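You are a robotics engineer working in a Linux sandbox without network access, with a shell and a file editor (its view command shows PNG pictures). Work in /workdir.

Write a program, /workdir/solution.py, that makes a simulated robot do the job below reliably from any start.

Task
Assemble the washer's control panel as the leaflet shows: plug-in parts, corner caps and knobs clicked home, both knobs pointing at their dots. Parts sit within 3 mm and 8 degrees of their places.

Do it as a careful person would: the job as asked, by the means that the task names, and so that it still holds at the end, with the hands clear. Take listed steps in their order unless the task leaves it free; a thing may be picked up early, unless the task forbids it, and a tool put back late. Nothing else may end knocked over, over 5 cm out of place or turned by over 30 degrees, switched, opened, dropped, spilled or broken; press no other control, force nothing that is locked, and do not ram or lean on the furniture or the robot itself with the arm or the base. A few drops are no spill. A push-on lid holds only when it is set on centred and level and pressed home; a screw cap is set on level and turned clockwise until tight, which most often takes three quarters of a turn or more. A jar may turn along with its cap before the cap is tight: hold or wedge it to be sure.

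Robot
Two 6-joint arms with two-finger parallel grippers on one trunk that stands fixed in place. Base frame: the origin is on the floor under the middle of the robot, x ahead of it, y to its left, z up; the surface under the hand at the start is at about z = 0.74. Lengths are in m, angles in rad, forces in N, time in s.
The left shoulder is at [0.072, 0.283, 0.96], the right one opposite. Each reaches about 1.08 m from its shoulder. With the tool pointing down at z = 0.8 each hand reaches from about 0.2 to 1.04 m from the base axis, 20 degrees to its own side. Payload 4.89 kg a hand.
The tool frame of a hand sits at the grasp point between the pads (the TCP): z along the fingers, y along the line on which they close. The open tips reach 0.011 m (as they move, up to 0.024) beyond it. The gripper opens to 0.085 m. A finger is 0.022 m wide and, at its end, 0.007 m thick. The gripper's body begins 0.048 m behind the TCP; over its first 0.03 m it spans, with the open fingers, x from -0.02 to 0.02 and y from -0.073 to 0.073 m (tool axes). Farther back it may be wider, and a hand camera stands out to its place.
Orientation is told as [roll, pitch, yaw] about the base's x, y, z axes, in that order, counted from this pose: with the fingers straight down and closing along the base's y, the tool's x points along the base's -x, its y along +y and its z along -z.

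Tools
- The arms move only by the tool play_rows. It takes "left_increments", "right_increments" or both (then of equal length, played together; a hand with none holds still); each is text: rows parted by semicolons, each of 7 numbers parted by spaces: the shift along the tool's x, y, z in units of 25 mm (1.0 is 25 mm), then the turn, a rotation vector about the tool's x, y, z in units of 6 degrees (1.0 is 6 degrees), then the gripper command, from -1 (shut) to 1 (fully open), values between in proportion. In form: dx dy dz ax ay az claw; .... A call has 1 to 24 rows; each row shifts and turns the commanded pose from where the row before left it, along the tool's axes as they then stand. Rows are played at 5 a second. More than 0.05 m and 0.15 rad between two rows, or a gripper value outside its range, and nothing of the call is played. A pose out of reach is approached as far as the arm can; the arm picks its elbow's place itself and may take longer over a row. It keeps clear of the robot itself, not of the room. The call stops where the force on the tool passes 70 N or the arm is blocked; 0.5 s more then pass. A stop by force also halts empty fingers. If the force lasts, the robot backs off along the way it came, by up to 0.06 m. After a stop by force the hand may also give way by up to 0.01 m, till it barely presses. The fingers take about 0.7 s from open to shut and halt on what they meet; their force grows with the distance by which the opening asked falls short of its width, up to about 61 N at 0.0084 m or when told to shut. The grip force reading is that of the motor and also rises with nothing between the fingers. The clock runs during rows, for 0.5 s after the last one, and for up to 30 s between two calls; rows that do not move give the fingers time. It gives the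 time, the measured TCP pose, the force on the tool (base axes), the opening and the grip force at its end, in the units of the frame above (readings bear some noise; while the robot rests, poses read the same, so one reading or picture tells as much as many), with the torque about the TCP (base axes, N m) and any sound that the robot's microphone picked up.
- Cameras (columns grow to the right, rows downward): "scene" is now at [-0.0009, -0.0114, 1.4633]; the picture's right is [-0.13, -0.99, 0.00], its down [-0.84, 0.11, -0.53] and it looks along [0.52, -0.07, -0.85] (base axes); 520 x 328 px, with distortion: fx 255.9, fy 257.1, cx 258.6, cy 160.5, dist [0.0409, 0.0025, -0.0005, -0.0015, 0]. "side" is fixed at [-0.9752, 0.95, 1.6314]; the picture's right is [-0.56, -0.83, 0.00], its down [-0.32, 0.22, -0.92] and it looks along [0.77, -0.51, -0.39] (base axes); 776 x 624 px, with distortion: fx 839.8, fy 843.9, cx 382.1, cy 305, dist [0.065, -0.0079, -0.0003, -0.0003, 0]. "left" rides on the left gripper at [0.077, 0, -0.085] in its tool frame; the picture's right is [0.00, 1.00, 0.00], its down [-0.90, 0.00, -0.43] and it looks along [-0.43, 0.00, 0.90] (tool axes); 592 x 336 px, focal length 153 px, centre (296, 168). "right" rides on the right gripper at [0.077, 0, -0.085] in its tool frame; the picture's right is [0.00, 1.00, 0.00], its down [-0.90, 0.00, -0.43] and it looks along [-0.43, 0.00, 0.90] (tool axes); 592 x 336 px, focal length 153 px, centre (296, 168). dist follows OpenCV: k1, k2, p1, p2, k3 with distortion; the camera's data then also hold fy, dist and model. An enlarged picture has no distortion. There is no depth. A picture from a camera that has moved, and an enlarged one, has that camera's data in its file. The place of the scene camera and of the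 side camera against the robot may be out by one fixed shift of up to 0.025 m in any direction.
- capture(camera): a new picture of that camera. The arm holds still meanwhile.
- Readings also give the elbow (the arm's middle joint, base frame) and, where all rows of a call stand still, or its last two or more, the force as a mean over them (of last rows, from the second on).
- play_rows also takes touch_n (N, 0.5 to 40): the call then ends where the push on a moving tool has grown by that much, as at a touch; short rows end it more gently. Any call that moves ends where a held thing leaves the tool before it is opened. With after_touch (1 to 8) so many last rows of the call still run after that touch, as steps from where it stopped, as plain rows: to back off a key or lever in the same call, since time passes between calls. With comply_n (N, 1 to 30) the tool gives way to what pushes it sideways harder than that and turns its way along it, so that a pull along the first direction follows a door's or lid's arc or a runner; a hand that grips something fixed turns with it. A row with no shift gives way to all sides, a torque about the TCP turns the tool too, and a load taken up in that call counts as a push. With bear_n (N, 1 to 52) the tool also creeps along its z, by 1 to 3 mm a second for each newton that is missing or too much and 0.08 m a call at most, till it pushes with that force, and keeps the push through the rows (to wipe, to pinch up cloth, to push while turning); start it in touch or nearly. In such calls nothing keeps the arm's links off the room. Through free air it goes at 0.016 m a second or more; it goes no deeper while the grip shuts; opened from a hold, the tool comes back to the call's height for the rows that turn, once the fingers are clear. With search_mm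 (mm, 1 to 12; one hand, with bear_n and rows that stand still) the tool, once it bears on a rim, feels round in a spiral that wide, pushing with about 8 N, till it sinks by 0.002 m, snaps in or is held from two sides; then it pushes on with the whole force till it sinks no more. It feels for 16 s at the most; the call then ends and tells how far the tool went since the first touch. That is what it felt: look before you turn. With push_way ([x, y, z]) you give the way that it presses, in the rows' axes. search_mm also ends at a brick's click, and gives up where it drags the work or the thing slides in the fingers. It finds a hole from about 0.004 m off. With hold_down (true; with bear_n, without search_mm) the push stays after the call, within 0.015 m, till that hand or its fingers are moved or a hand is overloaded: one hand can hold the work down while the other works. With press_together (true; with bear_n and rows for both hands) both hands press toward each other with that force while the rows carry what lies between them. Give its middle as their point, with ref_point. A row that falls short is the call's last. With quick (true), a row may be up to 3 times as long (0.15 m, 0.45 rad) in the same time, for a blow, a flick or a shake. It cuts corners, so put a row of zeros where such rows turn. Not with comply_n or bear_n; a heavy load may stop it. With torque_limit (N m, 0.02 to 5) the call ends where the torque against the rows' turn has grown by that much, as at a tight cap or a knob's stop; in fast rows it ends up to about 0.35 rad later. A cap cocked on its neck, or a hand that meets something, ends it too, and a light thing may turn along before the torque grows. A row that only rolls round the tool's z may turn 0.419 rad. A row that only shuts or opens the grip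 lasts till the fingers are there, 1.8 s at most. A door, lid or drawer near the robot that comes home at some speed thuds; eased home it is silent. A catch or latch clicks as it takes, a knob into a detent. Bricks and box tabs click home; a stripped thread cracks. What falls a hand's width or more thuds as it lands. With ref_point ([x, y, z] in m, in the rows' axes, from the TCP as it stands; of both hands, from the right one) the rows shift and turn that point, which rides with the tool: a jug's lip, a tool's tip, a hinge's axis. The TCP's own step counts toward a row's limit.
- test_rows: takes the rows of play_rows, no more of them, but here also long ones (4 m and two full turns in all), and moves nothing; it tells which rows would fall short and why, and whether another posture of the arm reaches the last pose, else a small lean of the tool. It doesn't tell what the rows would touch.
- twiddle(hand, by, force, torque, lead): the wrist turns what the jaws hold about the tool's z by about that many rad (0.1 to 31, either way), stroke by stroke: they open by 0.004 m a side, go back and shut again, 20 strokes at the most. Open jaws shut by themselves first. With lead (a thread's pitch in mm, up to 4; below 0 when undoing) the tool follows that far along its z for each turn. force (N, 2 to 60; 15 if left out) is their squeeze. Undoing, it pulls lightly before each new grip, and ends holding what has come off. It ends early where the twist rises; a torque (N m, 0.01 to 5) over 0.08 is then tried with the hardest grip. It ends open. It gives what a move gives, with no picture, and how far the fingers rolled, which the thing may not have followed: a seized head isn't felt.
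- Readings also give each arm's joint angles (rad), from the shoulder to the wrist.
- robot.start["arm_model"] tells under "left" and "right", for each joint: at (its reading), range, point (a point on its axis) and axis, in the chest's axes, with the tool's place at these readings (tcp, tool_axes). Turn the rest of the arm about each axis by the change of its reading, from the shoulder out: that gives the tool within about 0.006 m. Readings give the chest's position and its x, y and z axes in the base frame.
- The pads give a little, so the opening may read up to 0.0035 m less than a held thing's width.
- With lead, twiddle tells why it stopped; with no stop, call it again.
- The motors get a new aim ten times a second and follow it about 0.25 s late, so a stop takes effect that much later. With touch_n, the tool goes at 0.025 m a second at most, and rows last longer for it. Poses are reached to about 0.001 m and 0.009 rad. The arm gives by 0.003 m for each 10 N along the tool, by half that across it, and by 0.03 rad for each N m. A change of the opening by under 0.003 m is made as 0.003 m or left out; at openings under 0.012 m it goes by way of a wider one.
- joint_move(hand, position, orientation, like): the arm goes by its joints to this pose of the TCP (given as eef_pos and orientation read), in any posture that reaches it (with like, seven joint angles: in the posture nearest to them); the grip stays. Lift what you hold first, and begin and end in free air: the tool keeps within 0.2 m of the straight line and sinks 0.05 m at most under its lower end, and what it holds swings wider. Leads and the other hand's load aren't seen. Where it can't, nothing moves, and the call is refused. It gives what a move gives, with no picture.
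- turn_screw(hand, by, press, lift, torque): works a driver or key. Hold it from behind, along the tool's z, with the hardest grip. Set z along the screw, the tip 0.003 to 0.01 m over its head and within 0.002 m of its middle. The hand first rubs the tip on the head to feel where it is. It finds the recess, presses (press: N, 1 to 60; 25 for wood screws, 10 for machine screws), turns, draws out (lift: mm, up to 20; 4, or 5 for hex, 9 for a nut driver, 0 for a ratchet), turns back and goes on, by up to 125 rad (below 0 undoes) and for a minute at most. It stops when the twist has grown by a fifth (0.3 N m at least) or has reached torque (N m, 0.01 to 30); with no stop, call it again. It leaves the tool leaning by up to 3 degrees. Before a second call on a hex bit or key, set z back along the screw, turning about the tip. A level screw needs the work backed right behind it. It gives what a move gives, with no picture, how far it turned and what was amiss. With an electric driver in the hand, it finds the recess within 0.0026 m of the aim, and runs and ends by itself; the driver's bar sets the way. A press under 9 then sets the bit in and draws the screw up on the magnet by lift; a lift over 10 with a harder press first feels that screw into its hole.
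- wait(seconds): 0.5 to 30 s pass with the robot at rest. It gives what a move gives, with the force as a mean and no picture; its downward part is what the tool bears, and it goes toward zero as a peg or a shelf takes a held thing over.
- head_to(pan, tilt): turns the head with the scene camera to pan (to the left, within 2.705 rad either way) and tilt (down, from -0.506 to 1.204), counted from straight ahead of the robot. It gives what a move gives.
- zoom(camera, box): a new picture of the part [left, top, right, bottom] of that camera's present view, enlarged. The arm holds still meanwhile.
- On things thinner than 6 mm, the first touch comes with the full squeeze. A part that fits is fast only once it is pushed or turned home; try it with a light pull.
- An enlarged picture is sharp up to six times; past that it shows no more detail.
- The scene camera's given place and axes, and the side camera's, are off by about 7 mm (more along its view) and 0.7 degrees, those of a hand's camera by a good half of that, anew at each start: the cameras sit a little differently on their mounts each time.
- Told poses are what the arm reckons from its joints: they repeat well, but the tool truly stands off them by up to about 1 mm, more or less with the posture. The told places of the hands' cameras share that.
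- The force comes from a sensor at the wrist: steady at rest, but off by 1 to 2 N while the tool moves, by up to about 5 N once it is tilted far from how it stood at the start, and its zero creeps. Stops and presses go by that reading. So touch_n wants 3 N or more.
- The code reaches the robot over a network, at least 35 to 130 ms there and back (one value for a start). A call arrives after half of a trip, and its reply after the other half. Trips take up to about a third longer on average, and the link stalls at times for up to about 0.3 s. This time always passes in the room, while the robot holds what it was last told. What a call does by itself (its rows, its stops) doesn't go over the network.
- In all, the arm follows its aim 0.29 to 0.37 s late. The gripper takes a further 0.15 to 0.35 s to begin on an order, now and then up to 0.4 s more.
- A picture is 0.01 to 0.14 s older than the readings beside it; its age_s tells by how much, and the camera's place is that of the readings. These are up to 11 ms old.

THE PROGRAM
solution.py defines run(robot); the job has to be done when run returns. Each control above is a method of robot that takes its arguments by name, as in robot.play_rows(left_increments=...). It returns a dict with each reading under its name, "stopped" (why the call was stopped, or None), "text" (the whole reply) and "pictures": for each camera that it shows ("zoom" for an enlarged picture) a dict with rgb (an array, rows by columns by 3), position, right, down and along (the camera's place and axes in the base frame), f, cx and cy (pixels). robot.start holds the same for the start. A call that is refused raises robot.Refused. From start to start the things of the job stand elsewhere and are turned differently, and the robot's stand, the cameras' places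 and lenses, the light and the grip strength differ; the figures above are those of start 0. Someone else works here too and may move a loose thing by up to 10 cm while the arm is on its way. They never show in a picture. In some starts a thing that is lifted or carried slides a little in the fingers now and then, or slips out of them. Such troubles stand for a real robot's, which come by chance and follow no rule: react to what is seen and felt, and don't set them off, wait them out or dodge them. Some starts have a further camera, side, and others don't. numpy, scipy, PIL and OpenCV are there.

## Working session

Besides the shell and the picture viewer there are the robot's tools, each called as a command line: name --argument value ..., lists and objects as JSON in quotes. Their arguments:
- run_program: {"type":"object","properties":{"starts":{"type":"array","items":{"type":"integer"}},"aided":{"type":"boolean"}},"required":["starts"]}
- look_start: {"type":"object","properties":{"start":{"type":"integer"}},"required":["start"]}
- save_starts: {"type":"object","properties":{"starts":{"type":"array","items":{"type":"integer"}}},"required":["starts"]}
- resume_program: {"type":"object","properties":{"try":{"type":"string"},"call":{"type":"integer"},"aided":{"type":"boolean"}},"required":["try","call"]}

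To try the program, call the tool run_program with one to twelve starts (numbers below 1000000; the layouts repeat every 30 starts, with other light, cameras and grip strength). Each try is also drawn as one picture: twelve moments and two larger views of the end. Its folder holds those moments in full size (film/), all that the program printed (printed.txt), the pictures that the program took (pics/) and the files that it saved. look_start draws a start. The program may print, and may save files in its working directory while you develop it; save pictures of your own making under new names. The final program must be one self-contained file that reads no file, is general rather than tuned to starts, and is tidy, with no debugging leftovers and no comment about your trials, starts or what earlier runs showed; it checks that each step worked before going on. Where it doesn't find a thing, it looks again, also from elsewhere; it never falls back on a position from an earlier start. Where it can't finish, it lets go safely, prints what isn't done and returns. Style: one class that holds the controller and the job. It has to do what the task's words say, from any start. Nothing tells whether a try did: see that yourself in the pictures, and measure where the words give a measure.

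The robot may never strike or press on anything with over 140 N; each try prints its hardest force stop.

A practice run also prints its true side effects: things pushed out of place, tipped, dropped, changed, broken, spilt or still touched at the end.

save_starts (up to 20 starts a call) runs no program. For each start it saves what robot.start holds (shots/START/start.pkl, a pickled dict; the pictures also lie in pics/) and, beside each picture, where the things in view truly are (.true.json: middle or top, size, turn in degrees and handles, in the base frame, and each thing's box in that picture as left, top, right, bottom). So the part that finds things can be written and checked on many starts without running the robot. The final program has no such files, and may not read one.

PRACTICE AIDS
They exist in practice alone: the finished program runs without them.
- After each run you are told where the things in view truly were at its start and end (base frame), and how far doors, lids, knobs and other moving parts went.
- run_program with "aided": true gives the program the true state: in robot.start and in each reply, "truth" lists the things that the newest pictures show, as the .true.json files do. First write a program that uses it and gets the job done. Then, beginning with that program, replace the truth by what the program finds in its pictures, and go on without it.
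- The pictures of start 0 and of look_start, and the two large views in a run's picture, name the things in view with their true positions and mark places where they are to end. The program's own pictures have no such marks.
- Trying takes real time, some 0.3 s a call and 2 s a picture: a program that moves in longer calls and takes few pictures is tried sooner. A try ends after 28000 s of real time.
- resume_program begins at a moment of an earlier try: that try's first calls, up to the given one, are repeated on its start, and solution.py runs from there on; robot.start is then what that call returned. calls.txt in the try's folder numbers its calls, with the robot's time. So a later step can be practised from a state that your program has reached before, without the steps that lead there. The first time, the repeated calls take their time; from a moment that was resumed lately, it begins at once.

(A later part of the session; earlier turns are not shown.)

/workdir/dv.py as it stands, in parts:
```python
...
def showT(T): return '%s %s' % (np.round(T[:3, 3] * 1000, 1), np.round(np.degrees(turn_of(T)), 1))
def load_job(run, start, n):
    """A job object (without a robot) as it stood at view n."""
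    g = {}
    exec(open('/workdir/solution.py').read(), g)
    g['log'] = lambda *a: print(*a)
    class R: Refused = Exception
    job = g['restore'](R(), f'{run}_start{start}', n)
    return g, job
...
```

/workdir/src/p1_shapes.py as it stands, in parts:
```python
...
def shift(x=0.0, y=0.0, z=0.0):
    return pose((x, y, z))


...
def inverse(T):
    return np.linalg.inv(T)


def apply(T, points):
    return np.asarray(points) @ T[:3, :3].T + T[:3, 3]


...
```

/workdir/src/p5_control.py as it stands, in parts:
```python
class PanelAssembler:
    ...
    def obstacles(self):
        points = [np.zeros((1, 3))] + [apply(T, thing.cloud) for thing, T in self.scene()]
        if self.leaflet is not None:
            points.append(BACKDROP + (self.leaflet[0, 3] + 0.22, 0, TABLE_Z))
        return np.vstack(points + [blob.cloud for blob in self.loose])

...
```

run_program --starts '[145,125,126,127,128,129,130,131,132,133,134,135]'

```text
start 145: the program ran to its end; ended at 1048 s after 703 calls; force stops 0; side effects: none; picture: runs/038_start145/film.png
truly, at the start (base frame, m): control board middle [0.515, -0.117, 0.768], turned -89.0 degrees; power button middle [0.562, -0.326, 0.756], turned -179.0 degrees; programme button middle [0.614, -0.113, 0.756], turned -34.0 degrees; programme button middle [0.516, -0.431, 0.756], turned 180.0 degrees; programme button middle [0.61, -0.243, 0.756], turned -28.0 degrees; programme button middle [0.492, -0.491, 0.756], turned 80.0 degrees; start button middle [0.419, -0.512, 0.756], turned -127.0 degrees; panel fascia middle [0.328, -0.357, 0.75], turned 88.0 degrees; motor relay middle [0.37, 0.243, 0.748], turned 152.0 degrees; pump relay middle [0.594, 0.161, 0.748], turned -101.0 degrees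; valve relay middle [0.517, 0.214, 0.748], turned 15.0 degrees; fuse carrier middle [0.356, 0.148, 0.745], turned 122.0 degrees; display module middle [0.459, 0.076, 0.752], turned -27.0 degrees; round buzzer middle [0.428, -0.141, 0.749], turned -82.0 degrees; corner cap middle [0.354, -0.118, 0.748], turned 2.0 degrees; corner cap middle [0.41, 0.166, 0.748], turned -43.0 degrees
truly, at the end (base frame, m): control board middle [0.515, -0.117, 0.768], turned -89.0 degrees; power button middle [0.483, -0.028, 0.774], turned -148.0 degrees; programme button middle [0.484, -0.099, 0.774], turned -33.0 degrees; programme button middle [0.484, -0.064, 0.774], turned -90.0 degrees; programme button middle [0.486, -0.171, 0.774], turned -27.0 degrees; programme button middle [0.485, -0.135, 0.774], turned 171.0 degrees; start button middle [0.486, -0.208, 0.774], turned -66.0 degrees; panel fascia middle [0.515, -0.117, 0.79], turned -89.0 degrees; motor relay middle [0.538, -0.054, 0.763], turned -89.0 degrees; pump relay middle [0.54, -0.178, 0.763], turned -89.0 degrees; valve relay middle [0.507, 0.005, 0.763], turned 91.0 degrees; fuse carrier middle [0.512, -0.197, 0.763], turned -89.0 degrees; display module middle [0.543, -0.116, 0.768], turned -89.0 degrees; round buzzer middle [0.511, -0.239, 0.762], turned -111.0 degrees; corner cap middle [0.479, -0.253, 0.792], turned -27.0 degrees; corner cap middle [0.555, -0.252, 0.792], turned -73.0 degrees
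The panel is assembled.

start 125: the program ran to its end; ended at 1083 s after 734 calls; force stops 0; side effects: none; picture: runs/038_start125/film.png
truly, at the start (base frame, m): control board middle [0.485, 0.028, 0.768], turned -87.0 degrees; power button middle [0.599, -0.306, 0.756], turned 117.0 degrees; programme button middle [0.451, -0.352, 0.756], turned -135.0 degrees; programme button middle [0.53, -0.276, 0.756], turned 72.0 degrees; programme button middle [0.595, -0.124, 0.756], turned -9.0 degrees; programme button middle [0.583, -0.262, 0.756], turned 50.0 degrees; start button middle [0.236, -0.052, 0.756], turned -46.0 degrees; panel fascia middle [0.32, 0.0, 0.75], turned -90.0 degrees; motor relay middle [0.51, 0.482, 0.748], turned 51.0 degrees; pump relay middle [0.485, 0.227, 0.748], turned 67.0 degrees; valve relay middle [0.59, 0.387, 0.748], turned -82.0 degrees; fuse carrier middle [0.617, 0.335, 0.745], turned 110.0 degrees; display module middle [0.422, 0.408, 0.752], turned 89.0 degrees; round buzzer middle [0.652, 0.395, 0.749], turned -160.0 degrees; corner cap middle [0.411, 0.211, 0.748], turned -21.0 degrees; corner cap middle [0.502, 0.296, 0.748], turned 72.0 degrees
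truly, at the end (base frame, m): control board middle [0.486, 0.028, 0.768], turned -87.0 degrees; power button middle [0.451, 0.116, 0.774], turned 150.0 degrees; programme button middle [0.454, 0.081, 0.774], turned -72.0 degrees; programme button middle [0.458, 0.008, 0.774], turned 135.0 degrees; programme button middle [0.456, 0.044, 0.774], turned 23.0 degrees; programme button middle [0.459, -0.028, 0.774], turned 53.0 degrees; start button middle [0.461, -0.063, 0.774], turned -73.0 degrees; panel fascia middle [0.487, 0.028, 0.79], turned -87.0 degrees; motor relay middle [0.507, 0.091, 0.763], turned 92.0 degrees; pump relay middle [0.514, -0.033, 0.763], turned -88.0 degrees; valve relay middle [0.474, 0.15, 0.763], turned 93.0 degrees; fuse carrier middle [0.486, -0.052, 0.763], turned 93.0 degrees; display module middle [0.514, 0.029, 0.767], turned -87.0 degrees; round buzzer middle [0.487, -0.094, 0.762], turned -157.0 degrees; corner cap middle [0.441, 0.162, 0.792], turned -17.0 degrees; corner cap middle [0.517, 0.166, 0.792], turned 45.0 degrees
orange relay: the fingers did not close on it
The panel is assembled.

start 126: the program ran to its end; ended at 1173 s after 771 calls; force stops 0; side effects: none; picture: runs/038_start126/film.png
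truly, at the start (base frame, m): control board middle [0.576, -0.103, 0.768], turned -89.0 degrees; power button middle [0.68, -0.131, 0.756], turned -58.0 degrees; programme button middle [0.685, -0.253, 0.756], turned 155.0 degrees; programme button middle [0.627, -0.364, 0.756], turned -77.0 degrees; programme button middle [0.549, -0.299, 0.756], turned -15.0 degrees; programme button middle [0.42, -0.331, 0.756], turned -93.0 degrees; start button middle [0.677, -0.21, 0.756], turned 22.0 degrees; panel fascia middle [0.445, -0.09, 0.75], turned -89.0 degrees; motor relay middle [0.692, 0.036, 0.748], turned 169.0 degrees; pump relay middle [0.563, 0.232, 0.748], turned -151.0 degrees; valve relay middle [0.622, 0.127, 0.748], turned 50.0 degrees; fuse carrier middle [0.709, 0.27, 0.745], turned -87.0 degrees; display module middle [0.439, 0.25, 0.752], turned 83.0 degrees; round buzzer middle [0.731, 0.193, 0.749], turned 54.0 degrees; corner cap middle [0.458, 0.09, 0.748], turned -114.0 degrees; corner cap middle [0.623, 0.196, 0.748], turned -128.0 degrees
truly, at the end (base frame, m): control board middle [0.577, -0.101, 0.768], turned -88.0 degrees; power button middle [0.544, -0.011, 0.774], turned -26.0 degrees; programme button middle [0.547, -0.12, 0.774], turned -113.0 degrees; programme button middle [0.545, -0.047, 0.774], turned -14.0 degrees; programme button middle [0.548, -0.156, 0.774], turned -14.0 degrees; programme button middle [0.546, -0.083, 0.774], turned -32.0 degrees; start button middle [0.549, -0.192, 0.774], turned 53.0 degrees; panel fascia middle [0.577, -0.1, 0.79], turned -89.0 degrees; motor relay middle [0.599, -0.038, 0.763], turned -88.0 degrees; pump relay middle [0.602, -0.162, 0.763], turned -88.0 degrees; valve relay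 middle [0.567, 0.021, 0.763], turned 92.0 degrees; fuse carrier middle [0.575, -0.181, 0.763], turned -87.0 degrees; display module middle [0.605, -0.1, 0.767], turned 91.0 degrees; round buzzer middle [0.574, -0.223, 0.762], turned 56.0 degrees; corner cap middle [0.535, 0.034, 0.792], turned -112.0 degrees; corner cap middle [0.611, 0.036, 0.792], turned -157.0 degrees
yellow relay: it slipped out of the fingers
The panel is assembled.

start 127: the program ran to its end; ended at 1097 s after 726 calls; force stops 0; side effects: none; picture: runs/038_start127/film.png
truly, at the start (base frame, m): control board middle [0.549, 0.009, 0.768], turned -80.0 degrees; power button middle [0.663, -0.036, 0.756], turned -57.0 degrees; programme button middle [0.427, -0.344, 0.756], turned -126.0 degrees; programme button middle [0.571, -0.205, 0.756], turned 87.0 degrees; programme button middle [0.486, -0.414, 0.756], turned 30.0 degrees; programme button middle [0.37, -0.291, 0.756], turned -150.0 degrees; start button middle [0.595, -0.521, 0.756], turned -125.0 degrees; panel fascia middle [0.339, -0.095, 0.75], turned -93.0 degrees; motor relay middle [0.3, 0.115, 0.748], turned 63.0 degrees; pump relay middle [0.347, 0.095, 0.748], turned 174.0 degrees; valve relay middle [0.669, 0.273, 0.748], turned 78.0 degrees; fuse carrier middle [0.434, 0.326, 0.745], turned -177.0 degrees; display module middle [0.559, 0.304, 0.752], turned 1.0 degrees; round buzzer middle [0.332, 0.26, 0.749], turned 32.0 degrees; corner cap middle [0.521, 0.211, 0.748], turned -76.0 degrees; corner cap middle [0.443, 0.277, 0.748], turned -168.0 degrees
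truly, at the end (base frame, m): control board middle [0.549, 0.01, 0.768], turned -80.0 degrees; power button middle [0.503, 0.093, 0.774], turned -47.0 degrees; programme button middle [0.51, 0.058, 0.774], turned -57.0 degrees; programme button middle [0.522, -0.014, 0.774], turned 157.0 degrees; programme button middle [0.516, 0.022, 0.774], turned 130.0 degrees; programme button middle [0.529, -0.048, 0.774], turned -140.0 degrees; start button middle [0.536, -0.084, 0.774], turned -55.0 degrees; panel fascia middle [0.549, 0.009, 0.79], turned -80.0 degrees; motor relay middle [0.562, 0.075, 0.763], turned 100.0 degrees; pump relay middle [0.584, -0.047, 0.764], turned -80.0 degrees; valve relay middle [0.522, 0.129, 0.763], turned 100.0 degrees; fuse carrier middle [0.559, -0.07, 0.763], turned 102.0 degrees; display module middle [0.577, 0.014, 0.767], turned 100.0 degrees; round buzzer middle [0.565, -0.112, 0.762], turned 43.0 degrees; corner cap middle [0.611, -0.118, 0.792], turned -36.0 degrees; corner cap middle [0.536, -0.131, 0.792], turned 143.0 degrees
The panel is assembled.

start 128: the program ran to its end; ended at 1064 s after 716 calls; force stops 0; side effects: none; picture: runs/038_start128/film.png
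truly, at the start (base frame, m): control board middle [0.542, -0.112, 0.768], turned -87.0 degrees; power button middle [0.376, -0.383, 0.756], turned -169.0 degrees; programme button middle [0.653, -0.228, 0.756], turned -110.0 degrees; programme button middle [0.566, -0.479, 0.756], turned 177.0 degrees; programme button middle [0.641, -0.181, 0.756], turned 81.0 degrees; programme button middle [0.612, -0.3, 0.756], turned -44.0 degrees; start button middle [0.63, -0.467, 0.756], turned 15.0 degrees; panel fascia middle [0.377, -0.118, 0.75], turned 97.0 degrees; motor relay middle [0.616, 0.117, 0.748], turned -35.0 degrees; pump relay middle [0.625, 0.17, 0.748], turned 34.0 degrees; valve relay middle [0.395, 0.154, 0.748], turned 149.0 degrees; fuse carrier middle [0.653, -0.065, 0.745], turned -42.0 degrees; display module middle [0.426, 0.217, 0.752], turned -78.0 degrees; round buzzer middle [0.655, -0.131, 0.749], turned -12.0 degrees; corner cap middle [0.439, 0.102, 0.748], turned 43.0 degrees; corner cap middle [0.552, 0.129, 0.748], turned -158.0 degrees
truly, at the end (base frame, m): control board middle [0.543, -0.112, 0.768], turned -87.0 degrees; power button middle [0.509, -0.024, 0.774], turned -106.0 degrees; programme button middle [0.514, -0.132, 0.774], turned -47.0 degrees; programme button middle [0.513, -0.096, 0.774], turned -90.0 degrees; programme button middle [0.516, -0.168, 0.774], turned 83.0 degrees; programme button middle [0.511, -0.06, 0.774], turned 49.0 degrees; start button middle [0.518, -0.204, 0.774], turned 78.0 degrees; panel fascia middle [0.543, -0.113, 0.79], turned -87.0 degrees; motor relay middle [0.564, -0.049, 0.763], turned -86.0 degrees; pump relay middle [0.57, -0.173, 0.763], turned 93.0 degrees; fuse carrier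 middle [0.543, -0.192, 0.763], turned -87.0 degrees; display module middle [0.571, -0.111, 0.767], turned -87.0 degrees; round buzzer middle [0.543, -0.234, 0.762], turned -9.0 degrees; corner cap middle [0.588, -0.246, 0.792], turned 16.0 degrees; corner cap middle [0.574, 0.025, 0.792], turned -156.0 degrees; corner cap middle [0.498, 0.022, 0.792], turned 80.0 degrees
The panel is assembled.

start 129: the program ran to its end; ended at 1192 s after 771 calls; force stops 0; side effects: none; picture: runs/038_start129/film.png
truly, at the start (base frame, m): control board middle [0.563, -0.03, 0.768], turned -81.0 degrees; power button middle [0.335, -0.205, 0.756], turned -26.0 degrees; programme button middle [0.533, -0.304, 0.756], turned 126.0 degrees; programme button middle [0.625, -0.271, 0.756], turned -86.0 degrees; programme button middle [0.679, -0.387, 0.756], turned -15.0 degrees; programme button middle [0.297, -0.248, 0.756], turned -76.0 degrees; start button middle [0.384, -0.335, 0.756], turned 127.0 degrees; panel fascia middle [0.346, 0.005, 0.75], turned -91.0 degrees; motor relay middle [0.484, 0.266, 0.748], turned -94.0 degrees; pump relay middle [0.555, 0.178, 0.748], turned 174.0 degrees; valve relay middle [0.353, 0.204, 0.748], turned -49.0 degrees; fuse carrier middle [0.793, 0.314, 0.745], turned -7.0 degrees; display module middle [0.669, 0.288, 0.752], turned 127.0 degrees; round buzzer middle [0.342, 0.313, 0.749], turned -70.0 degrees; corner cap middle [0.6, 0.205, 0.748], turned 14.0 degrees; corner cap middle [0.552, 0.295, 0.748], turned -77.0 degrees
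truly, at the end (base frame, m): control board middle [0.563, -0.028, 0.768], turned -81.0 degrees; power button middle [0.52, 0.056, 0.774], turned -18.0 degrees; programme button middle [0.531, -0.015, 0.774], turned -165.0 degrees; programme button middle [0.542, -0.086, 0.774], turned -77.0 degrees; programme button middle [0.525, 0.021, 0.774], turned 53.0 degrees; programme button middle [0.536, -0.051, 0.774], turned -7.0 degrees; start button middle [0.547, -0.122, 0.774], turned 166.0 degrees; panel fascia middle [0.563, -0.028, 0.79], turned -81.0 degrees; motor relay middle [0.578, 0.037, 0.764], turned -81.0 degrees; pump relay middle [0.596, -0.086, 0.763], turned 98.0 degrees; valve relay middle [0.539, 0.091, 0.763], turned -81.0 degrees; fuse carrier middle [0.571, -0.108, 0.763], turned -80.0 degrees; display module middle [0.591, -0.024, 0.767], turned 99.0 degrees; round buzzer middle [0.576, -0.15, 0.762], turned -62.0 degrees; corner cap middle [0.58, 0.112, 0.792], turned -7.0 degrees; corner cap middle [0.621, -0.157, 0.792], turned -98.0 degrees
orange relay: it is no longer where it was
The panel is assembled.

start 130: the program ran to its end; ended at 1059 s after 730 calls; force stops 0; side effects: none; picture: runs/038_start130/film.png
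truly, at the start (base frame, m): control board middle [0.446, -0.062, 0.768], turned -90.0 degrees; power button middle [0.574, -0.25, 0.756], turned 90.0 degrees; programme button middle [0.475, -0.322, 0.756], turned -17.0 degrees; programme button middle [0.57, -0.376, 0.756], turned -97.0 degrees; programme button middle [0.488, -0.507, 0.756], turned -26.0 degrees; programme button middle [0.402, -0.48, 0.756], turned -10.0 degrees; start button middle [0.557, -0.313, 0.756], turned -25.0 degrees; panel fascia middle [0.294, -0.054, 0.75], turned -87.0 degrees; motor relay middle [0.35, 0.221, 0.748], turned 145.0 degrees; pump relay middle [0.568, -0.059, 0.748], turned -110.0 degrees; valve relay middle [0.544, 0.221, 0.748], turned 82.0 degrees; fuse carrier middle [0.574, 0.0, 0.745], turned 60.0 degrees; display module middle [0.397, 0.336, 0.752], turned 129.0 degrees; round buzzer middle [0.591, 0.112, 0.749], turned 93.0 degrees; corner cap middle [0.431, 0.191, 0.748], turned 56.0 degrees; corner cap middle [0.355, 0.264, 0.748], turned 115.0 degrees
truly, at the end (base frame, m): control board middle [0.446, -0.062, 0.768], turned -90.0 degrees; power button middle [0.416, 0.029, 0.774], turned 120.0 degrees; programme button middle [0.417, -0.008, 0.774], turned 43.0 degrees; programme button middle [0.416, -0.044, 0.774], turned -38.0 degrees; programme button middle [0.416, -0.116, 0.774], turned 5.0 degrees; programme button middle [0.417, -0.08, 0.774], turned 79.0 degrees; start button middle [0.417, -0.152, 0.774], turned 6.0 degrees; panel fascia middle [0.446, -0.062, 0.79], turned -90.0 degrees; motor relay middle [0.47, 0.0, 0.763], turned 90.0 degrees; pump relay middle [0.47, -0.124, 0.763], turned 90.0 degrees; valve relay middle [0.44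, 0.06, 0.763], turned -90.0 degrees; fuse carrier middle [0.442, -0.142, 0.763], turned 90.0 degrees; display module middle [0.474, -0.062, 0.768], turned -90.0 degrees; round buzzer middle [0.44, -0.184, 0.762], turned 124.0 degrees; corner cap middle [0.484, -0.198, 0.792], turned -4.0 degrees; corner cap middle [0.408, -0.198, 0.792], turned 55.0 degrees
The panel is assembled.

start 131: the program ran to its end; ended at 1063 s after 712 calls; force stops 0; side effects: none; picture: runs/038_start131/film.png
truly, at the start (base frame, m): control board middle [0.67, -0.1, 0.768], turned -90.0 degrees; power button middle [0.79, -0.149, 0.756], turned -24.0 degrees; programme button middle [0.625, -0.421, 0.756], turned -168.0 degrees; programme button middle [0.681, -0.293, 0.756], turned -4.0 degrees; programme button middle [0.721, -0.399, 0.756], turned 109.0 degrees; programme button middle [0.735, -0.45, 0.756], turned -53.0 degrees; start button middle [0.581, -0.36, 0.756], turned 153.0 degrees; panel fascia middle [0.505, -0.076, 0.75], turned -97.0 degrees; motor relay middle [0.718, 0.208, 0.748], turned -39.0 degrees; pump relay middle [0.786, 0.236, 0.748], turned 114.0 degrees; valve relay middle [0.574, 0.324, 0.748], turned 30.0 degrees; fuse carrier middle [0.669, 0.291, 0.745], turned -74.0 degrees; display module middle [0.653, 0.372, 0.752], turned -55.0 degrees; round buzzer middle [0.794, 0.005, 0.749], turned 119.0 degrees; corner cap middle [0.724, 0.121, 0.748], turned -75.0 degrees; corner cap middle [0.631, 0.118, 0.748], turned 117.0 degrees
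truly, at the end (base frame, m): control board middle [0.671, -0.101, 0.768], turned -90.0 degrees; power button middle [0.641, -0.01, 0.774], turned 6.0 degrees; programme button middle [0.641, -0.047, 0.774], turned -106.0 degrees; programme button middle [0.642, -0.083, 0.774], turned 55.0 degrees; programme button middle [0.641, -0.154, 0.774], turned 109.0 degrees; programme button middle [0.641, -0.119, 0.774], turned 7.0 degrees; start button middle [0.641, -0.191, 0.774], turned -177.0 degrees; panel fascia middle [0.671, -0.101, 0.79], turned -90.0 degrees; motor relay middle [0.695, -0.039, 0.763], turned -90.0 degrees; pump relay middle [0.695, -0.163, 0.763], turned 90.0 degrees; valve relay middle [0.666, 0.021, 0.763], turned -91.0 degrees; fuse carrier middle [0.667, -0.181, 0.763], turned -89.0 degrees; display module middle [0.699, -0.101, 0.768], turned -90.0 degrees; round buzzer middle [0.665, -0.223, 0.762], turned 149.0 degrees; corner cap middle [0.71, 0.035, 0.792], turned -106.0 degrees; corner cap middle [0.709, -0.237, 0.792], turned 86.0 degrees
fascia: it slipped out of the fingers
The panel is assembled.

start 132: the program ran to its end; ended at 1754 s after 988 calls; force stops 0; side effects: none; picture: runs/038_start132/film.png
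truly, at the start (base frame, m): control board middle [0.547, -0.064, 0.768], turned -95.0 degrees; power button middle [0.413, -0.272, 0.756], turned 15.0 degrees; programme button middle [0.607, -0.357, 0.756], turned 15.0 degrees; programme button middle [0.665, -0.313, 0.756], turned -140.0 degrees; programme button middle [0.361, -0.267, 0.756], turned -91.0 degrees; programme button middle [0.406, -0.229, 0.756], turned 23.0 degrees; start button middle [0.41, -0.449, 0.756], turned 47.0 degrees; panel fascia middle [0.4, -0.025, 0.75], turned -85.0 degrees; motor relay middle [0.524, 0.231, 0.748], turned -32.0 degrees; pump relay middle [0.396, 0.177, 0.748], turned 92.0 degrees; valve relay middle [0.558, 0.177, 0.748], turned 18.0 degrees; fuse carrier middle [0.5, 0.159, 0.745], turned 168.0 degrees; display module middle [0.688, 0.089, 0.752], turned -93.0 degrees; round buzzer middle [0.643, -0.035, 0.749], turned 141.0 degrees; corner cap middle [0.443, 0.168, 0.748], turned 71.0 degrees; corner cap middle [0.42, 0.231, 0.748], turned -83.0 degrees
truly, at the end (base frame, m): control board middle [0.547, -0.063, 0.768], turned -95.0 degrees; power button middle [0.526, 0.029, 0.774], turned 70.0 degrees; programme button middle [0.519, -0.043, 0.774], turned 69.0 degrees; programme button middle [0.523, -0.007, 0.774], turned -85.0 degrees; programme button middle [0.516, -0.078, 0.774], turned -37.0 degrees; programme button middle [0.512, -0.114, 0.774], turned 17.0 degrees; start button middle [0.509, -0.15, 0.774], turned 102.0 degrees; panel fascia middle [0.548, -0.063, 0.79], turned -95.0 degrees; motor relay middle [0.577, -0.004, 0.763], turned -95.0 degrees; valve relay middle [0.553, 0.059, 0.763], turned 85.0 degrees; fuse carrier middle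 [0.536, -0.143, 0.763], turned -96.0 degrees; display module middle [0.575, -0.066, 0.768], turned 85.0 degrees; round buzzer middle [0.53, -0.184, 0.762], turned -166.0 degrees; corner cap middle [0.497, -0.195, 0.792], turned 66.0 degrees; corner cap middle [0.598, 0.068, 0.792], turned -118.0 degrees; corner cap middle [0.572, -0.202, 0.792], turned 150.0 degrees
orange relay: it slipped out of the fingers
buzzer: it slipped out of the fingers
buzzer: no arm can take it from where it is
buzzer: no arm can take it from where it is
buzzer: no arm can take it from where it is
buzzer: no arm can take it from where it is
buzzer: no arm can take it from where it is
knob: it slipped out of the fingers
The panel is assembled.

start 133: the program ran to its end; ended at 1200 s after 808 calls; force stops 0; side effects: none; picture: runs/038_start133/film.png
truly, at the start (base frame, m): control board middle [0.463, 0.056, 0.768], turned -89.0 degrees; power button middle [0.655, -0.14, 0.756], turned -6.0 degrees; programme button middle [0.603, -0.236, 0.756], turned 25.0 degrees; programme button middle [0.243, -0.154, 0.756], turned 59.0 degrees; programme button middle [0.473, -0.166, 0.756], turned -121.0 degrees; programme button middle [0.508, -0.284, 0.756], turned -90.0 degrees; start button middle [0.535, -0.404, 0.756], turned 82.0 degrees; panel fascia middle [0.315, 0.061, 0.75], turned -96.0 degrees; motor relay middle [0.61, 0.062, 0.748], turned -112.0 degrees; pump relay middle [0.501, 0.282, 0.748], turned -27.0 degrees; valve relay middle [0.546, 0.123, 0.748], turned 99.0 degrees; fuse carrier middle [0.344, 0.289, 0.745], turned -106.0 degrees; display module middle [0.356, 0.444, 0.752], turned 83.0 degrees; round buzzer middle [0.573,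 0.452, 0.749], turned -108.0 degrees; corner cap middle [0.562, 0.173, 0.748], turned -50.0 degrees; corner cap middle [0.256, 0.255, 0.748], turned -84.0 degrees
truly, at the end (base frame, m): control board middle [0.463, 0.057, 0.768], turned -89.0 degrees; power button middle [0.432, 0.146, 0.774], turned 25.0 degrees; programme button middle [0.434, 0.038, 0.774], turned 86.0 degrees; programme button middle [0.432, 0.11, 0.774], turned 91.0 degrees; programme button middle [0.433, 0.074, 0.774], turned -90.0 degrees; programme button middle [0.434, 0.002, 0.774], turned -89.0 degrees; start button middle [0.435, -0.034, 0.774], turned 113.0 degrees; panel fascia middle [0.463, 0.057, 0.79], turned -88.0 degrees; motor relay middle [0.486, 0.119, 0.763], turned -89.0 degrees; pump relay middle [0.489, -0.005, 0.763], turned -89.0 degrees; valve relay middle [0.454, 0.178, 0.763], turned 91.0 degrees; fuse carrier middle [0.461, -0.024, 0.763], turned -88.0 degrees; display module middle [0.491, 0.057, 0.767], turned 91.0 degrees; round buzzer middle [0.46, -0.065, 0.762], turned -136.0 degrees; corner cap middle [0.422, 0.192, 0.792], turned -78.0 degrees; corner cap middle [0.504, -0.078, 0.792], turned -111.0 degrees
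blue relay: it slipped out of the fingers
The panel is assembled.

start 134: the program ran to its end; ended at 1493 s after 873 calls; force stops 0; side effects: none; picture: runs/038_start134/film.png
truly, at the start (base frame, m): control board middle [0.501, 0.092, 0.768], turned -114.0 degrees; power button middle [0.615, -0.244, 0.756], turned -119.0 degrees; programme button middle [0.537, -0.093, 0.756], turned 86.0 degrees; programme button middle [0.382, -0.223, 0.756], turned 143.0 degrees; programme button middle [0.309, -0.269, 0.756], turned 37.0 degrees; programme button middle [0.625, -0.163, 0.756], turned -49.0 degrees; start button middle [0.458, -0.168, 0.756], turned -28.0 degrees; panel fascia middle [0.291, 0.095, 0.75], turned -87.0 degrees; motor relay middle [0.563, 0.362, 0.748], turned -164.0 degrees; pump relay middle [0.602, 0.279, 0.748], turned 106.0 degrees; valve relay middle [0.372, 0.379, 0.748], turned -152.0 degrees; fuse carrier middle [0.326, 0.424, 0.745], turned -150.0 degrees; display module middle [0.433, 0.537, 0.752], turned -34.0 degrees; round buzzer middle [0.447, 0.356, 0.749], turned 56.0 degrees; corner cap middle [0.446, 0.291, 0.748], turned 146.0 degrees; corner cap middle [0.393, 0.328, 0.748], turned -81.0 degrees
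truly, at the end (base frame, m): control board middle [0.495, 0.073, 0.768], turned -114.0 degrees; power button middle [0.615, -0.244, 0.756], turned -119.0 degrees; programme button middle [0.537, -0.093, 0.756], turned 86.0 degrees; programme button middle [0.382, -0.223, 0.756], turned 143.0 degrees; programme button middle [0.309, -0.269, 0.756], turned 37.0 degrees; programme button middle [0.625, -0.163, 0.756], turned -49.0 degrees; start button middle [0.458, -0.168, 0.756], turned -28.0 degrees; panel fascia middle [0.291, 0.095, 0.75], turned -87.0 degrees; motor relay middle [0.541, 0.12, 0.763], turned 66.0 degrees; pump relay middle [0.492, 0.006, 0.763], turned -114.0 degrees; valve relay middle [0.538, 0.187, 0.763], turned -113.0 degrees; fuse carrier middle [0.459, 0.001, 0.763], turned 66.0 degrees; display module middle [0.52, 0.061, 0.767], turned -113.0 degrees; round buzzer middle [0.407, 0.219, 0.749], turned 170.0 degrees; corner cap middle [0.446, 0.291, 0.748], turned 146.0 degrees; corner cap middle [0.393, 0.328, 0.748], turned -81.0 degrees
orange relay: it does not sit right
orange relay: the board is no longer where it was
Not done: buzzer, red button, white button, white button, white button, white button, green button, fascia, corner cap, corner cap, corner cap, corner cap, knob, knob

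start 135: the program ran to its end; ended at 1297 s after 676 calls; force stops 0; side effects: cp relay1 on the floor; picture: runs/038_start135/film.png
truly, at the start (base frame, m): control board middle [0.59, 0.017, 0.768], turned -87.0 degrees; power button middle [0.659, -0.329, 0.756], turned -87.0 degrees; programme button middle [0.698, -0.215, 0.756], turned 61.0 degrees; programme button middle [0.745, -0.349, 0.756], turned 75.0 degrees; programme button middle [0.534, -0.28, 0.756], turned -41.0 degrees; programme button middle [0.708, -0.04, 0.756], turned -153.0 degrees; start button middle [0.357, -0.195, 0.756], turned 126.0 degrees; panel fascia middle [0.41, 0.002, 0.75], turned 88.0 degrees; motor relay middle [0.473, 0.23, 0.748], turned 176.0 degrees; pump relay middle [0.381, 0.32, 0.748], turned -35.0 degrees; valve relay middle [0.372, 0.2, 0.748], turned 53.0 degrees; fuse carrier middle [0.665, 0.231, 0.745], turned -42.0 degrees; display module middle [0.662, 0.307, 0.752], turned 66.0 degrees; round buzzer middle [0.426, 0.336, 0.749], turned -83.0 degrees; corner cap middle [0.587, 0.212, 0.748], turned -173.0 degrees; corner cap middle [0.547, 0.302, 0.748], turned 128.0 degrees
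truly, at the end (base frame, m): control board middle [0.59, 0.017, 0.768], turned -87.0 degrees; power button middle [0.659, -0.329, 0.756], turned -87.0 degrees; programme button middle [0.698, -0.215, 0.756], turned 61.0 degrees; programme button middle [0.745, -0.349, 0.756], turned 75.0 degrees; programme button middle [0.534, -0.28, 0.756], turned -41.0 degrees; programme button middle [0.708, -0.04, 0.756], turned -153.0 degrees; start button middle [0.357, -0.195, 0.756], turned 126.0 degrees; panel fascia middle [0.41, 0.002, 0.75], turned 88.0 degrees; motor relay middle [0.611, 0.08, 0.763], turned 93.0 degrees; pump relay middle [0.232, 0.041, 0.008], turned -157.0 degrees; valve relay middle [0.578, 0.138, 0.763], turned -87.0 degrees; fuse carrier middle [0.665, 0.231, 0.745], turned -42.0 degrees; display module middle [0.662, 0.307, 0.752], turned 66.0 degrees; round buzzer middle [0.426, 0.336, 0.749], turned -83.0 degrees; corner cap middle [0.587, 0.212, 0.748], turned -173.0 degrees; corner cap middle [0.547, 0.302, 0.748], turned 128.0 degrees
orange relay: it slipped out of the fingers
orange relay: it was not found
orange relay: it was not found
orange relay: it was not found
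orange relay: it was not found
orange relay: it was not found
Not done: orange relay, buzzer, fuse, display, red button, white button, white button, white button, white button, green button, fascia, corner cap, corner cap, corner cap, corner cap, knob, knob
```

```bash
cd /workdir; for r in runs/038_start*; do echo $r snaps $(grep -c snap $r/log.txt) plans $(grep -c PLAN $r/log.txt); grep -E "TROUBLE|STOP|limit" $r/log.txt | cut -c1-150; done; grep "PLAN fascia" runs/038_start145/log.txt | cut -c1-170
```

```text
runs/038_start125 snaps 12 plans 25
 208.4 c122 TROUBLE orange relay the fingers did not close on it
runs/038_start126 snaps 12 plans 28
 193.3 c106 TROUBLE yellow relay it slipped out of the fingers
runs/038_start127 snaps 12 plans 25
runs/038_start128 snaps 12 plans 25
runs/038_start129 snaps 12 plans 28
 225.6 c133 TROUBLE orange relay it is no longer where it was
runs/038_start130 snaps 12 plans 27
runs/038_start131 snaps 12 plans 25
 755.7 c500 TROUBLE fascia it slipped out of the fingers
runs/038_start132 snaps 12 plans 32
 269.5 c148 TROUBLE orange relay it slipped out of the fingers
 505.5 c291 TROUBLE buzzer it slipped out of the fingers
 547.0 c313 TROUBLE buzzer no arm can take it from where it is
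 595.7 c332 TROUBLE buzzer no arm can take it from where it is
 644.9 c351 TROUBLE buzzer no arm can take it from where it is
 696.4 c372 TROUBLE buzzer no arm can take it from where it is
 746.5 c393 TROUBLE buzzer no arm can take it from where it is
1493.8 c874 TROUBLE knob it slipped out of the fingers
runs/038_start133 snaps 12 plans 31
 318.0 c195 TROUBLE blue relay it slipped out of the fingers
runs/038_start134 snaps 5 plans 43
 447.0 c248 TROUBLE orange relay it does not sit right
 597.7 c326 TROUBLE orange relay the board is no longer where it was
runs/038_start135 snaps 2 plans 5
 215.5 c126 TROUBLE orange relay it slipped out of the fingers
 378.9 c217 TROUBLE orange relay it was not found
 667.1 c370 TROUBLE orange relay it was not found
 880.7 c475 TROUBLE orange relay it was not found
1085.0 c573 TROUBLE orange relay it was not found
1293.4 c675 TROUBLE orange relay it was not found
runs/038_start145 snaps 12 plans 26
 721.5 c481 PLAN fascia leaning right [ 327.5 -357.3  740. ] [ 0.   0.  88.1] -> [ 347.5 -357.3  740. ] [  0.   0. -75.] score 14.1 w 12.0 +9.0
 754.4 c496 PLAN fascia plumb right [ 347.6 -359.1  740. ] [  0.    0.  -75.1] -> [ 514.4 -117.6  780. ] [  0.    0.  -89.1] score 10.2 w 12.0 +9.0
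```

```bash
cd /workdir; grep -E "PLAN buzzer|examine buzzer|mark|put " runs/038_start134/log.txt | sed -n '/buzzer/,$p' | cut -c1-200 | head -32; echo; sed -n '/PLAN orange/,/TROUBLE/p' runs/038_start135/log.txt | cut -c1-200 | head -24
```

```text
 828.1 c460 examine buzzer 154 [(0.65, [0.0, 0.0, 1.0]), (0.46, [0.0, -0.0, -1.0]), (0.33, [-0.3, 1.0, -0.0]), (0.27, [-0.2, -1.0, -0.0])]
 828.1 c460   mark 154 0.65 0.416
 828.1 c460 PLAN buzzer plumb left [447.3 356.  740. ] [0. 0. 0.] -> [407.3 216.  740. ] [0. 0. 0.] score 16.8 w 18.0 +9.0
 844.0 c468 put True [ 1.1 -0.9 -0.2] [ 0.  0. -0.] 0.0177 [1.4, -0.1, 0.9]
 848.5 c473 examine buzzer 157 [(0.64, [0.0, 0.0, 1.0]), (0.33, [-0.2, -1.0, -0.0]), (0.29, [0.0, -0.0, -1.0]), (0.2, [0.2, 1.0, -0.0])]
 848.5 c473   mark 157 0.64 0.42
 848.5 c473 PLAN buzzer plumb left [408.3 214.9 740. ] [0. 0. 0.] -> [408.3 214.9 740. ] [  0.   0. -30.] score 16.7 w 18.0 +9.0
 864.4 c481 put True [ 1.9 -0.2  0.1] [ 0.1 -0.2 -0.1] 0.0177 [1.1, -0.4, 0.9]
 869.3 c486 examine buzzer 160 [(0.65, [0.0, 0.0, 1.0]), (0.32, [-0.2, -1.0, -0.0]), (0.3, [0.0, -0.0, -1.0]), (0.24, [0.2, 1.0, -0.0])]
 869.3 c486   mark 160 0.65 0.417
 869.3 c486 PLAN buzzer plumb left [409.6 213.7 740. ] [0. 0. 0.] -> [409.6 213.7 740. ] [  0.   0. -30.] score 16.7 w 18.0 +9.0
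 885.0 c494 put True [ 2.5 -0.5 -0. ] [ 0.1 -0.4 -0.1] 0.018 [1.5, -0.2, 0.8]
 891.0 c500 examine buzzer 163 [(0.66, [0.0, 0.0, 1.0]), (0.29, [0.0, -0.0, -1.0]), (0.28, [-0.2, -1.0, -0.0]), (0.24, [0.2, 1.0, -0.0])]
 891.0 c500   mark 163 0.66 0.412
 891.0 c500 PLAN buzzer plumb left [411.4 212.  740. ] [0. 0. 0.] -> [411.4 212.  740. ] [  0.   0. -30.] score 16.7 w 18.0 +9.0
 906.1 c507 put True [-0.5 -0.4  0.3] [-0.1  0.2 -0.2] 0.018 [1.8, -0.4, -0.1]
 911.0 c512 examine buzzer 166 [(0.65, [0.0, 0.0, 1.0]), (0.33, [-0.2, -1.0, -0.0]), (0.31, [0.0, -0.0, -1.0]), (0.23, [0.2, 1.0, -0.0])]
 911.0 c512   mark 166 0.65 0.4
 911.0 c512 PLAN buzzer plumb left [412.  211.9 740. ] [0. 0. 0.] -> [412.  211.9 740. ] [  0.   0. -30.] score 16.7 w 18.0 +9.0
 925.8 c519 put True [-0.4 -0.4 -0.2] [0.1 0.2 0.2] 0.0177 [1.4, 0.0, 0.0]
 930.7 c524 examine buzzer 169 [(0.65, [0.0, 0.0, 1.0]), (0.36, [0.0, -0.0, -1.0]), (0.3, [-0.2, -1.0, -0.0]), (0.25, [0.1, 1.0, -0.0])]
 930.7 c524   mark 169 0.65 0.415
 930.7 c524 PLAN buzzer plumb left [411.4 211.9 740. ] [0. 0. 0.] -> [411.4 211.9 740. ] [  0.   0. -30.] score 16.7 w 18.0 +9.0
 946.3 c532 put True [-0.4 -0.1 -0.1] [-0.3  0.1  0.2] 0.018 [1.6, 0.2, -0.5]
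 951.2 c537 examine buzzer 172 [(0.65, [0.0, 0.0, 1.0]), (0.33, [0.0, -0.0, -1.0]), (0.3, [-0.3, 1.0, -0.0]), (0.25, [-0.2, -1.0, -0.0])]
 951.2 c537   mark 172 0.65 0.41
 951.2 c537 PLAN buzzer plumb left [411.2 212.  740. ] [0. 0. 0.] -> [411.2 212.  740. ] [  0.   0. -30.] score 16.7 w 18.0 +9.0
 968.5 c545 put True [-0.3 -0.2 -0. ] [-0.1  0.2  0.1] 0.018 [1.2, -0.3, 0.0]
 978.7 c552   mark 176 0.99 0.426
 996.3 c560 put True [ 1.1  1.4 -0.7] [0.  0.1 0.3] 0.022 [0.7, 0.8, 0.8]
1006.5 c567   mark 180 0.99 0.396
1028.6 c576 put True [ 0.5  1.3 -0.2] [ 0.2 -0.1  0.1] 0.022 [2.1, -1.0, -0.3]

 196.2 c118 PLAN orange relay tipping left [386.7 328.8 748.5] [ 86.9 -27.5 -27.5] -> [380.3 259.8 740. ] [ -0.   -0.  174.9] score 15.9 w 20.0 +9.0
 203.1 c121 pick 48 0.93 176 [-0.6  0.  -0.1] [-0.   0.1  0. ] 0.0288
 206.8 c123   down [-0.1 -1.6  0.1] [-0.1 -0.1 -0.1]
 208.4 c124 gripped 0.02 61.4 [1.7, 0.9, 0.3]
 215.5 c126     ~ thud stopped in row 5 (left hand): the held thing left the tool; the commanded pose is now the measured one
 215.5 c126 TROUBLE orange relay it slipped out of the fingers
```

```bash
cd /workdir && python3 - <<'E'
from dv import *
g,job=load_job('038',134,157); P=next(k for k in g['KINDS'] if k.name=='buzzer')
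print('board',showT(job.board)); seat=job.board@P.seats[0]
for b in job.loose:
    l=apply(inverse(job.board),b.place)
    if abs(l[0])<0.2 and abs(l[1])<0.1: print('blob on board frame',np.round(l*1000),len(b.cloud),np.round(np.ptp(b.cloud,axis=0)*1000))
T=shift(.4083,.2149,.74); pts=job.obstacles(); loose=job.loose
def best(points):
    out=[]
    for gr in g['grasps'](P,T):
        if gr.style=='plumb':
            o=Bag(width=gr.width,slack=0.007,margin=-1)
            out.append(max(g['room'](job.base[h],seat@inverse(T)@gr.tool,g['hand_boxes'](gr.width+0.007),points) for h in job.base))
    return np.round(np.array(out)*1000,1)
print(best(pts)); job.loose=[]; print(best(job.obstacles()))
E
awk '$1>330 && $1<760' runs/038_start134/log.txt | grep -v -E " (load|board|examine|  mark|  down)" | cut -c1-185 | head -60
```

```text
board [494.4  72.3 740. ] [  -0.    -0.  -113.8]
blob on board frame [143.   0.  12.] 69 [32. 20. 28.]
[-0.4 -0.4 -3.4 -2.5 -2.8 -1.4 -0.4 -0.4 -3.4 -2.5 -2.8 -1.4]
[-0.4 -0.4 -0.4  3.3  3.3 -0.4 -0.4 -0.4 -0.4  3.3  3.3 -0.4]
 335.9 c182 PLAN orange relay plumb left [592.1 276.3 748.5] [60.7 81.3 81.3] -> [412.1 196.3 748.5] [60.7 81.3 81.3] score 16.6 w 20.0 +9.0
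 344.5 c185 pick 69 0.98 159 [-0.   0.  -0.8] [-0. -0. -0.] 0.0288
 351.0 c189 gripped 0.0201 51.2 [0.3, 0.4, 0.0]
 356.1 c191     ~ None stopped in row 9 (left hand): TOUCH
 356.1 c191 put True [0.7 0.2 0.6] [-0.1 -0.1  0.1] 0.0201 [0.7, -0.1, 0.9]
 368.5 c198 PLAN orange relay tipping left [412.7 197.5 748.5] [60.5 81.5 81.5] -> [423.3 200.6 740. ] [  0.    0.  -13.1] score 15.9 w 20.0 +9.0
 371.2 c200 pick 73 1.0 277 [-0.1  0.  -0.5] [0. 0. 0.] 0.0295
 378.0 c204 gripped 0.0201 50.7 [-0.6, 1.3, 0.1]
 389.1 c207     ~ None stopped in row 9 (left hand): TOUCH
 389.1 c207 put True [-0.1  0.4  0.1] [-0.1 -0.1 -0. ] 0.0201 [-0.4, 0.2, 1.0]
 395.8 c212 PLAN orange relay plumb left [422.7 198.9 740. ] [  0.    0.  166.9] -> [498.   25.5 752.3] [ 0.   0.  65.3] score 9.7 w 17.0 +9.0
 399.4 c214 pick 76 1.0 249 [0.1 0.  0. ] [0.  0.  0.1] 0.0267
 405.0 c217 gripped 0.0167 50.8 [0.4, 0.2, -0.1]
 409.6 c220   bare 0.39
 411.4 c223 off [ 0.1 -1.  11.9] [ 0.1 -0.4 -0.2]
 412.8 c225 off [ 0.2 -0.6 12.1] [ 1.3 -0.3 -0.6]
 414.2 c227   bare 0.35
 414.2 c227 off [-0.5 -0.1 12.4] [ 1.2  0.8 -0.2]
 415.6 c229 off [-0.2  0.3 11.9] [ 0.7 -0.4 -0.7]
 418.5 c231     ~ None stopped in row 4 (left hand): TOUCH
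 418.5 c231   push 4 [-0.3  0.2  9.2] [ 0.1 -0.2 -0.2] [0.8, 0.1, -1.5] 0.0167
 420.2 c232     ~ None stopped in row 5 (left hand): TOUCH
 420.2 c232   push 12 [-0.2 -0.   8.1] [ 0.1 -0.2 -0.3] [0.9, 0.6, -0.8] 0.0167
 422.1 c233     ~ None stopped in row 6 (left hand): TOUCH
 422.1 c233   push 20 [-0.1  0.   7.8] [ 0.2 -0.5 -0.4] [1.3, 0.3, -0.8] 0.0167
 424.3 c234     ~ None stopped in row 8 (left hand): TOUCH
 424.3 c234   push 30 [-0.1  0.   7.4] [ 0.4 -0.4 -0.2] [0.7, 0.0, 0.8] 0.0167
 426.2 c235     ~ None stopped in row 6 (left hand): TOUCH
 426.2 c235   push 40 [-0.1 -0.2  6.1] [ 0.2 -0.5 -0.8] [1.2, 0.2, -0.5] 0.017
 433.8 c240     ~ None stopped in row 7 (left hand): TOUCH
 435.7 c241     ~ None stopped in row 6 (left hand): TOUCH
 435.7 c241 tamp False 0.004183219244700553 [0.7, -0.3, 0.8]
 447.0 c248 seen 84 3 [0.  0.6 0. ] [0. 0. 0.] 0.49 [-0.1 -1.   3. ] [ 0.   0.  -0.1]
 447.0 c248 TROUBLE orange relay it does not sit right
 460.7 c259 newcomer 0.16
 473.4 c265 inspect orange relay 92 3 0.8 [498.5  25.7 755.2] [   8.2   11.  -113.8] [499.  26. 761.]
 473.4 c265 PLAN orange relay odd left [498.5  25.7 755.2] [   8.2   11.  -113.8] -> [ 378.3 -116.5  740. ] [-0.   0.   5.7] score 31.4 w 17.1 +9.0
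 491.9 c268 pick 95 0.76 240 [ 0.1 -0.2  0. ] [ 0.1  0.  -0.3] 0.026
 498.7 c272 gripped 0.017 50.9 [0.2, 0.1, 0.1]
 506.1 c275     ~ None stopped in row 4 (left hand): TOUCH
 506.1 c275 put True [-0.2 -0.4 20.4] [-0.   0.3 -0.1] 0.0167 [0.9, -0.7, 0.0]
 524.6 c286 PLAN orange relay plumb right [ 397.6 -139.   748.5] [ 73.9 -61.6 -61.6] -> [ 376.5 -157.2  748.5] [77.5 54.6 54.6] score 15.7 w 22.0 +9.0
 530.0 c288 pick 100 1.0 134 [ 0.2  0.  -0.1] [-0. -0. -0.] 0.0304
 535.6 c291 gripped 0.022 50.9 [0.1, -0.6, 0.7]
 543.6 c293     ~ None stopped in row 9 (right hand): TOUCH
 543.6 c293 put True [-0.3 -0.1  0.9] [-0.1  0.   0.1] 0.022 [0.2, 0.0, 0.9]
 556.4 c300 PLAN orange relay tipping right [ 376.9 -157.6  748.5] [77.4 54.7 54.7] -> [ 547.2 -181.2  740. ] [   0.     0.  -139.5] score 15.4 w 20.0 +9.0
 559.2 c302 pick 104 0.99 269 [-0.4  0.  -0.1] [0.  0.1 0. ] 0.0288
 565.7 c306 gripped 0.0201 51.1 [0.8, -0.5, -0.1]
 575.9 c309     ~ None stopped in row 9 (right hand): TOUCH
 575.9 c309 put True [-0.5  0.  -0.3] [ 0.1 -0.   0.2] 0.0201 [2.2, 0.8, 1.5]
 581.7 c314 PLAN orange relay plumb right [ 547.4 -180.7  740. ] [ 0.   0.  40.6] -> [498.8  25.  752.3] [ 0.   0.  65.5] score 9.0 w 17.0 +9.0
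 586.0 c316 pick 107 0.97 240 [0.2 0.3 0. ] [0.  0.  0.1] 0.0267
 592.7 c320 gripped 0.0167 50.4 [0.3, -0.5, 0.6]
 603.5 c328     ~ None stopped in row 8 (right hand): TOUCH
 603.5 c328 put True [ 0.9 -0.3  0.2] [-0.1 -0.1 -0. ] 0.0167 [0.2, 0.1, 1.5]
 627.5 c343 newcomer 0.0
 644.2 c351 newcomer -0.02
 658.5 c358 inspect orange relay 120 3 0.99 [ 548.1 -180.1  740.7] [ 0.  -0.1 40.7] [ 550. -180.  752.]
 658.5 c358 PLAN orange relay odd right [ 548.1 -180.1  740.7] [ 0.  -0.1 40.7] -> [ 548.1 -180.1  740. ] [ 0.  -0.  70.7] score 33.0 w 20.0 +7.7
```

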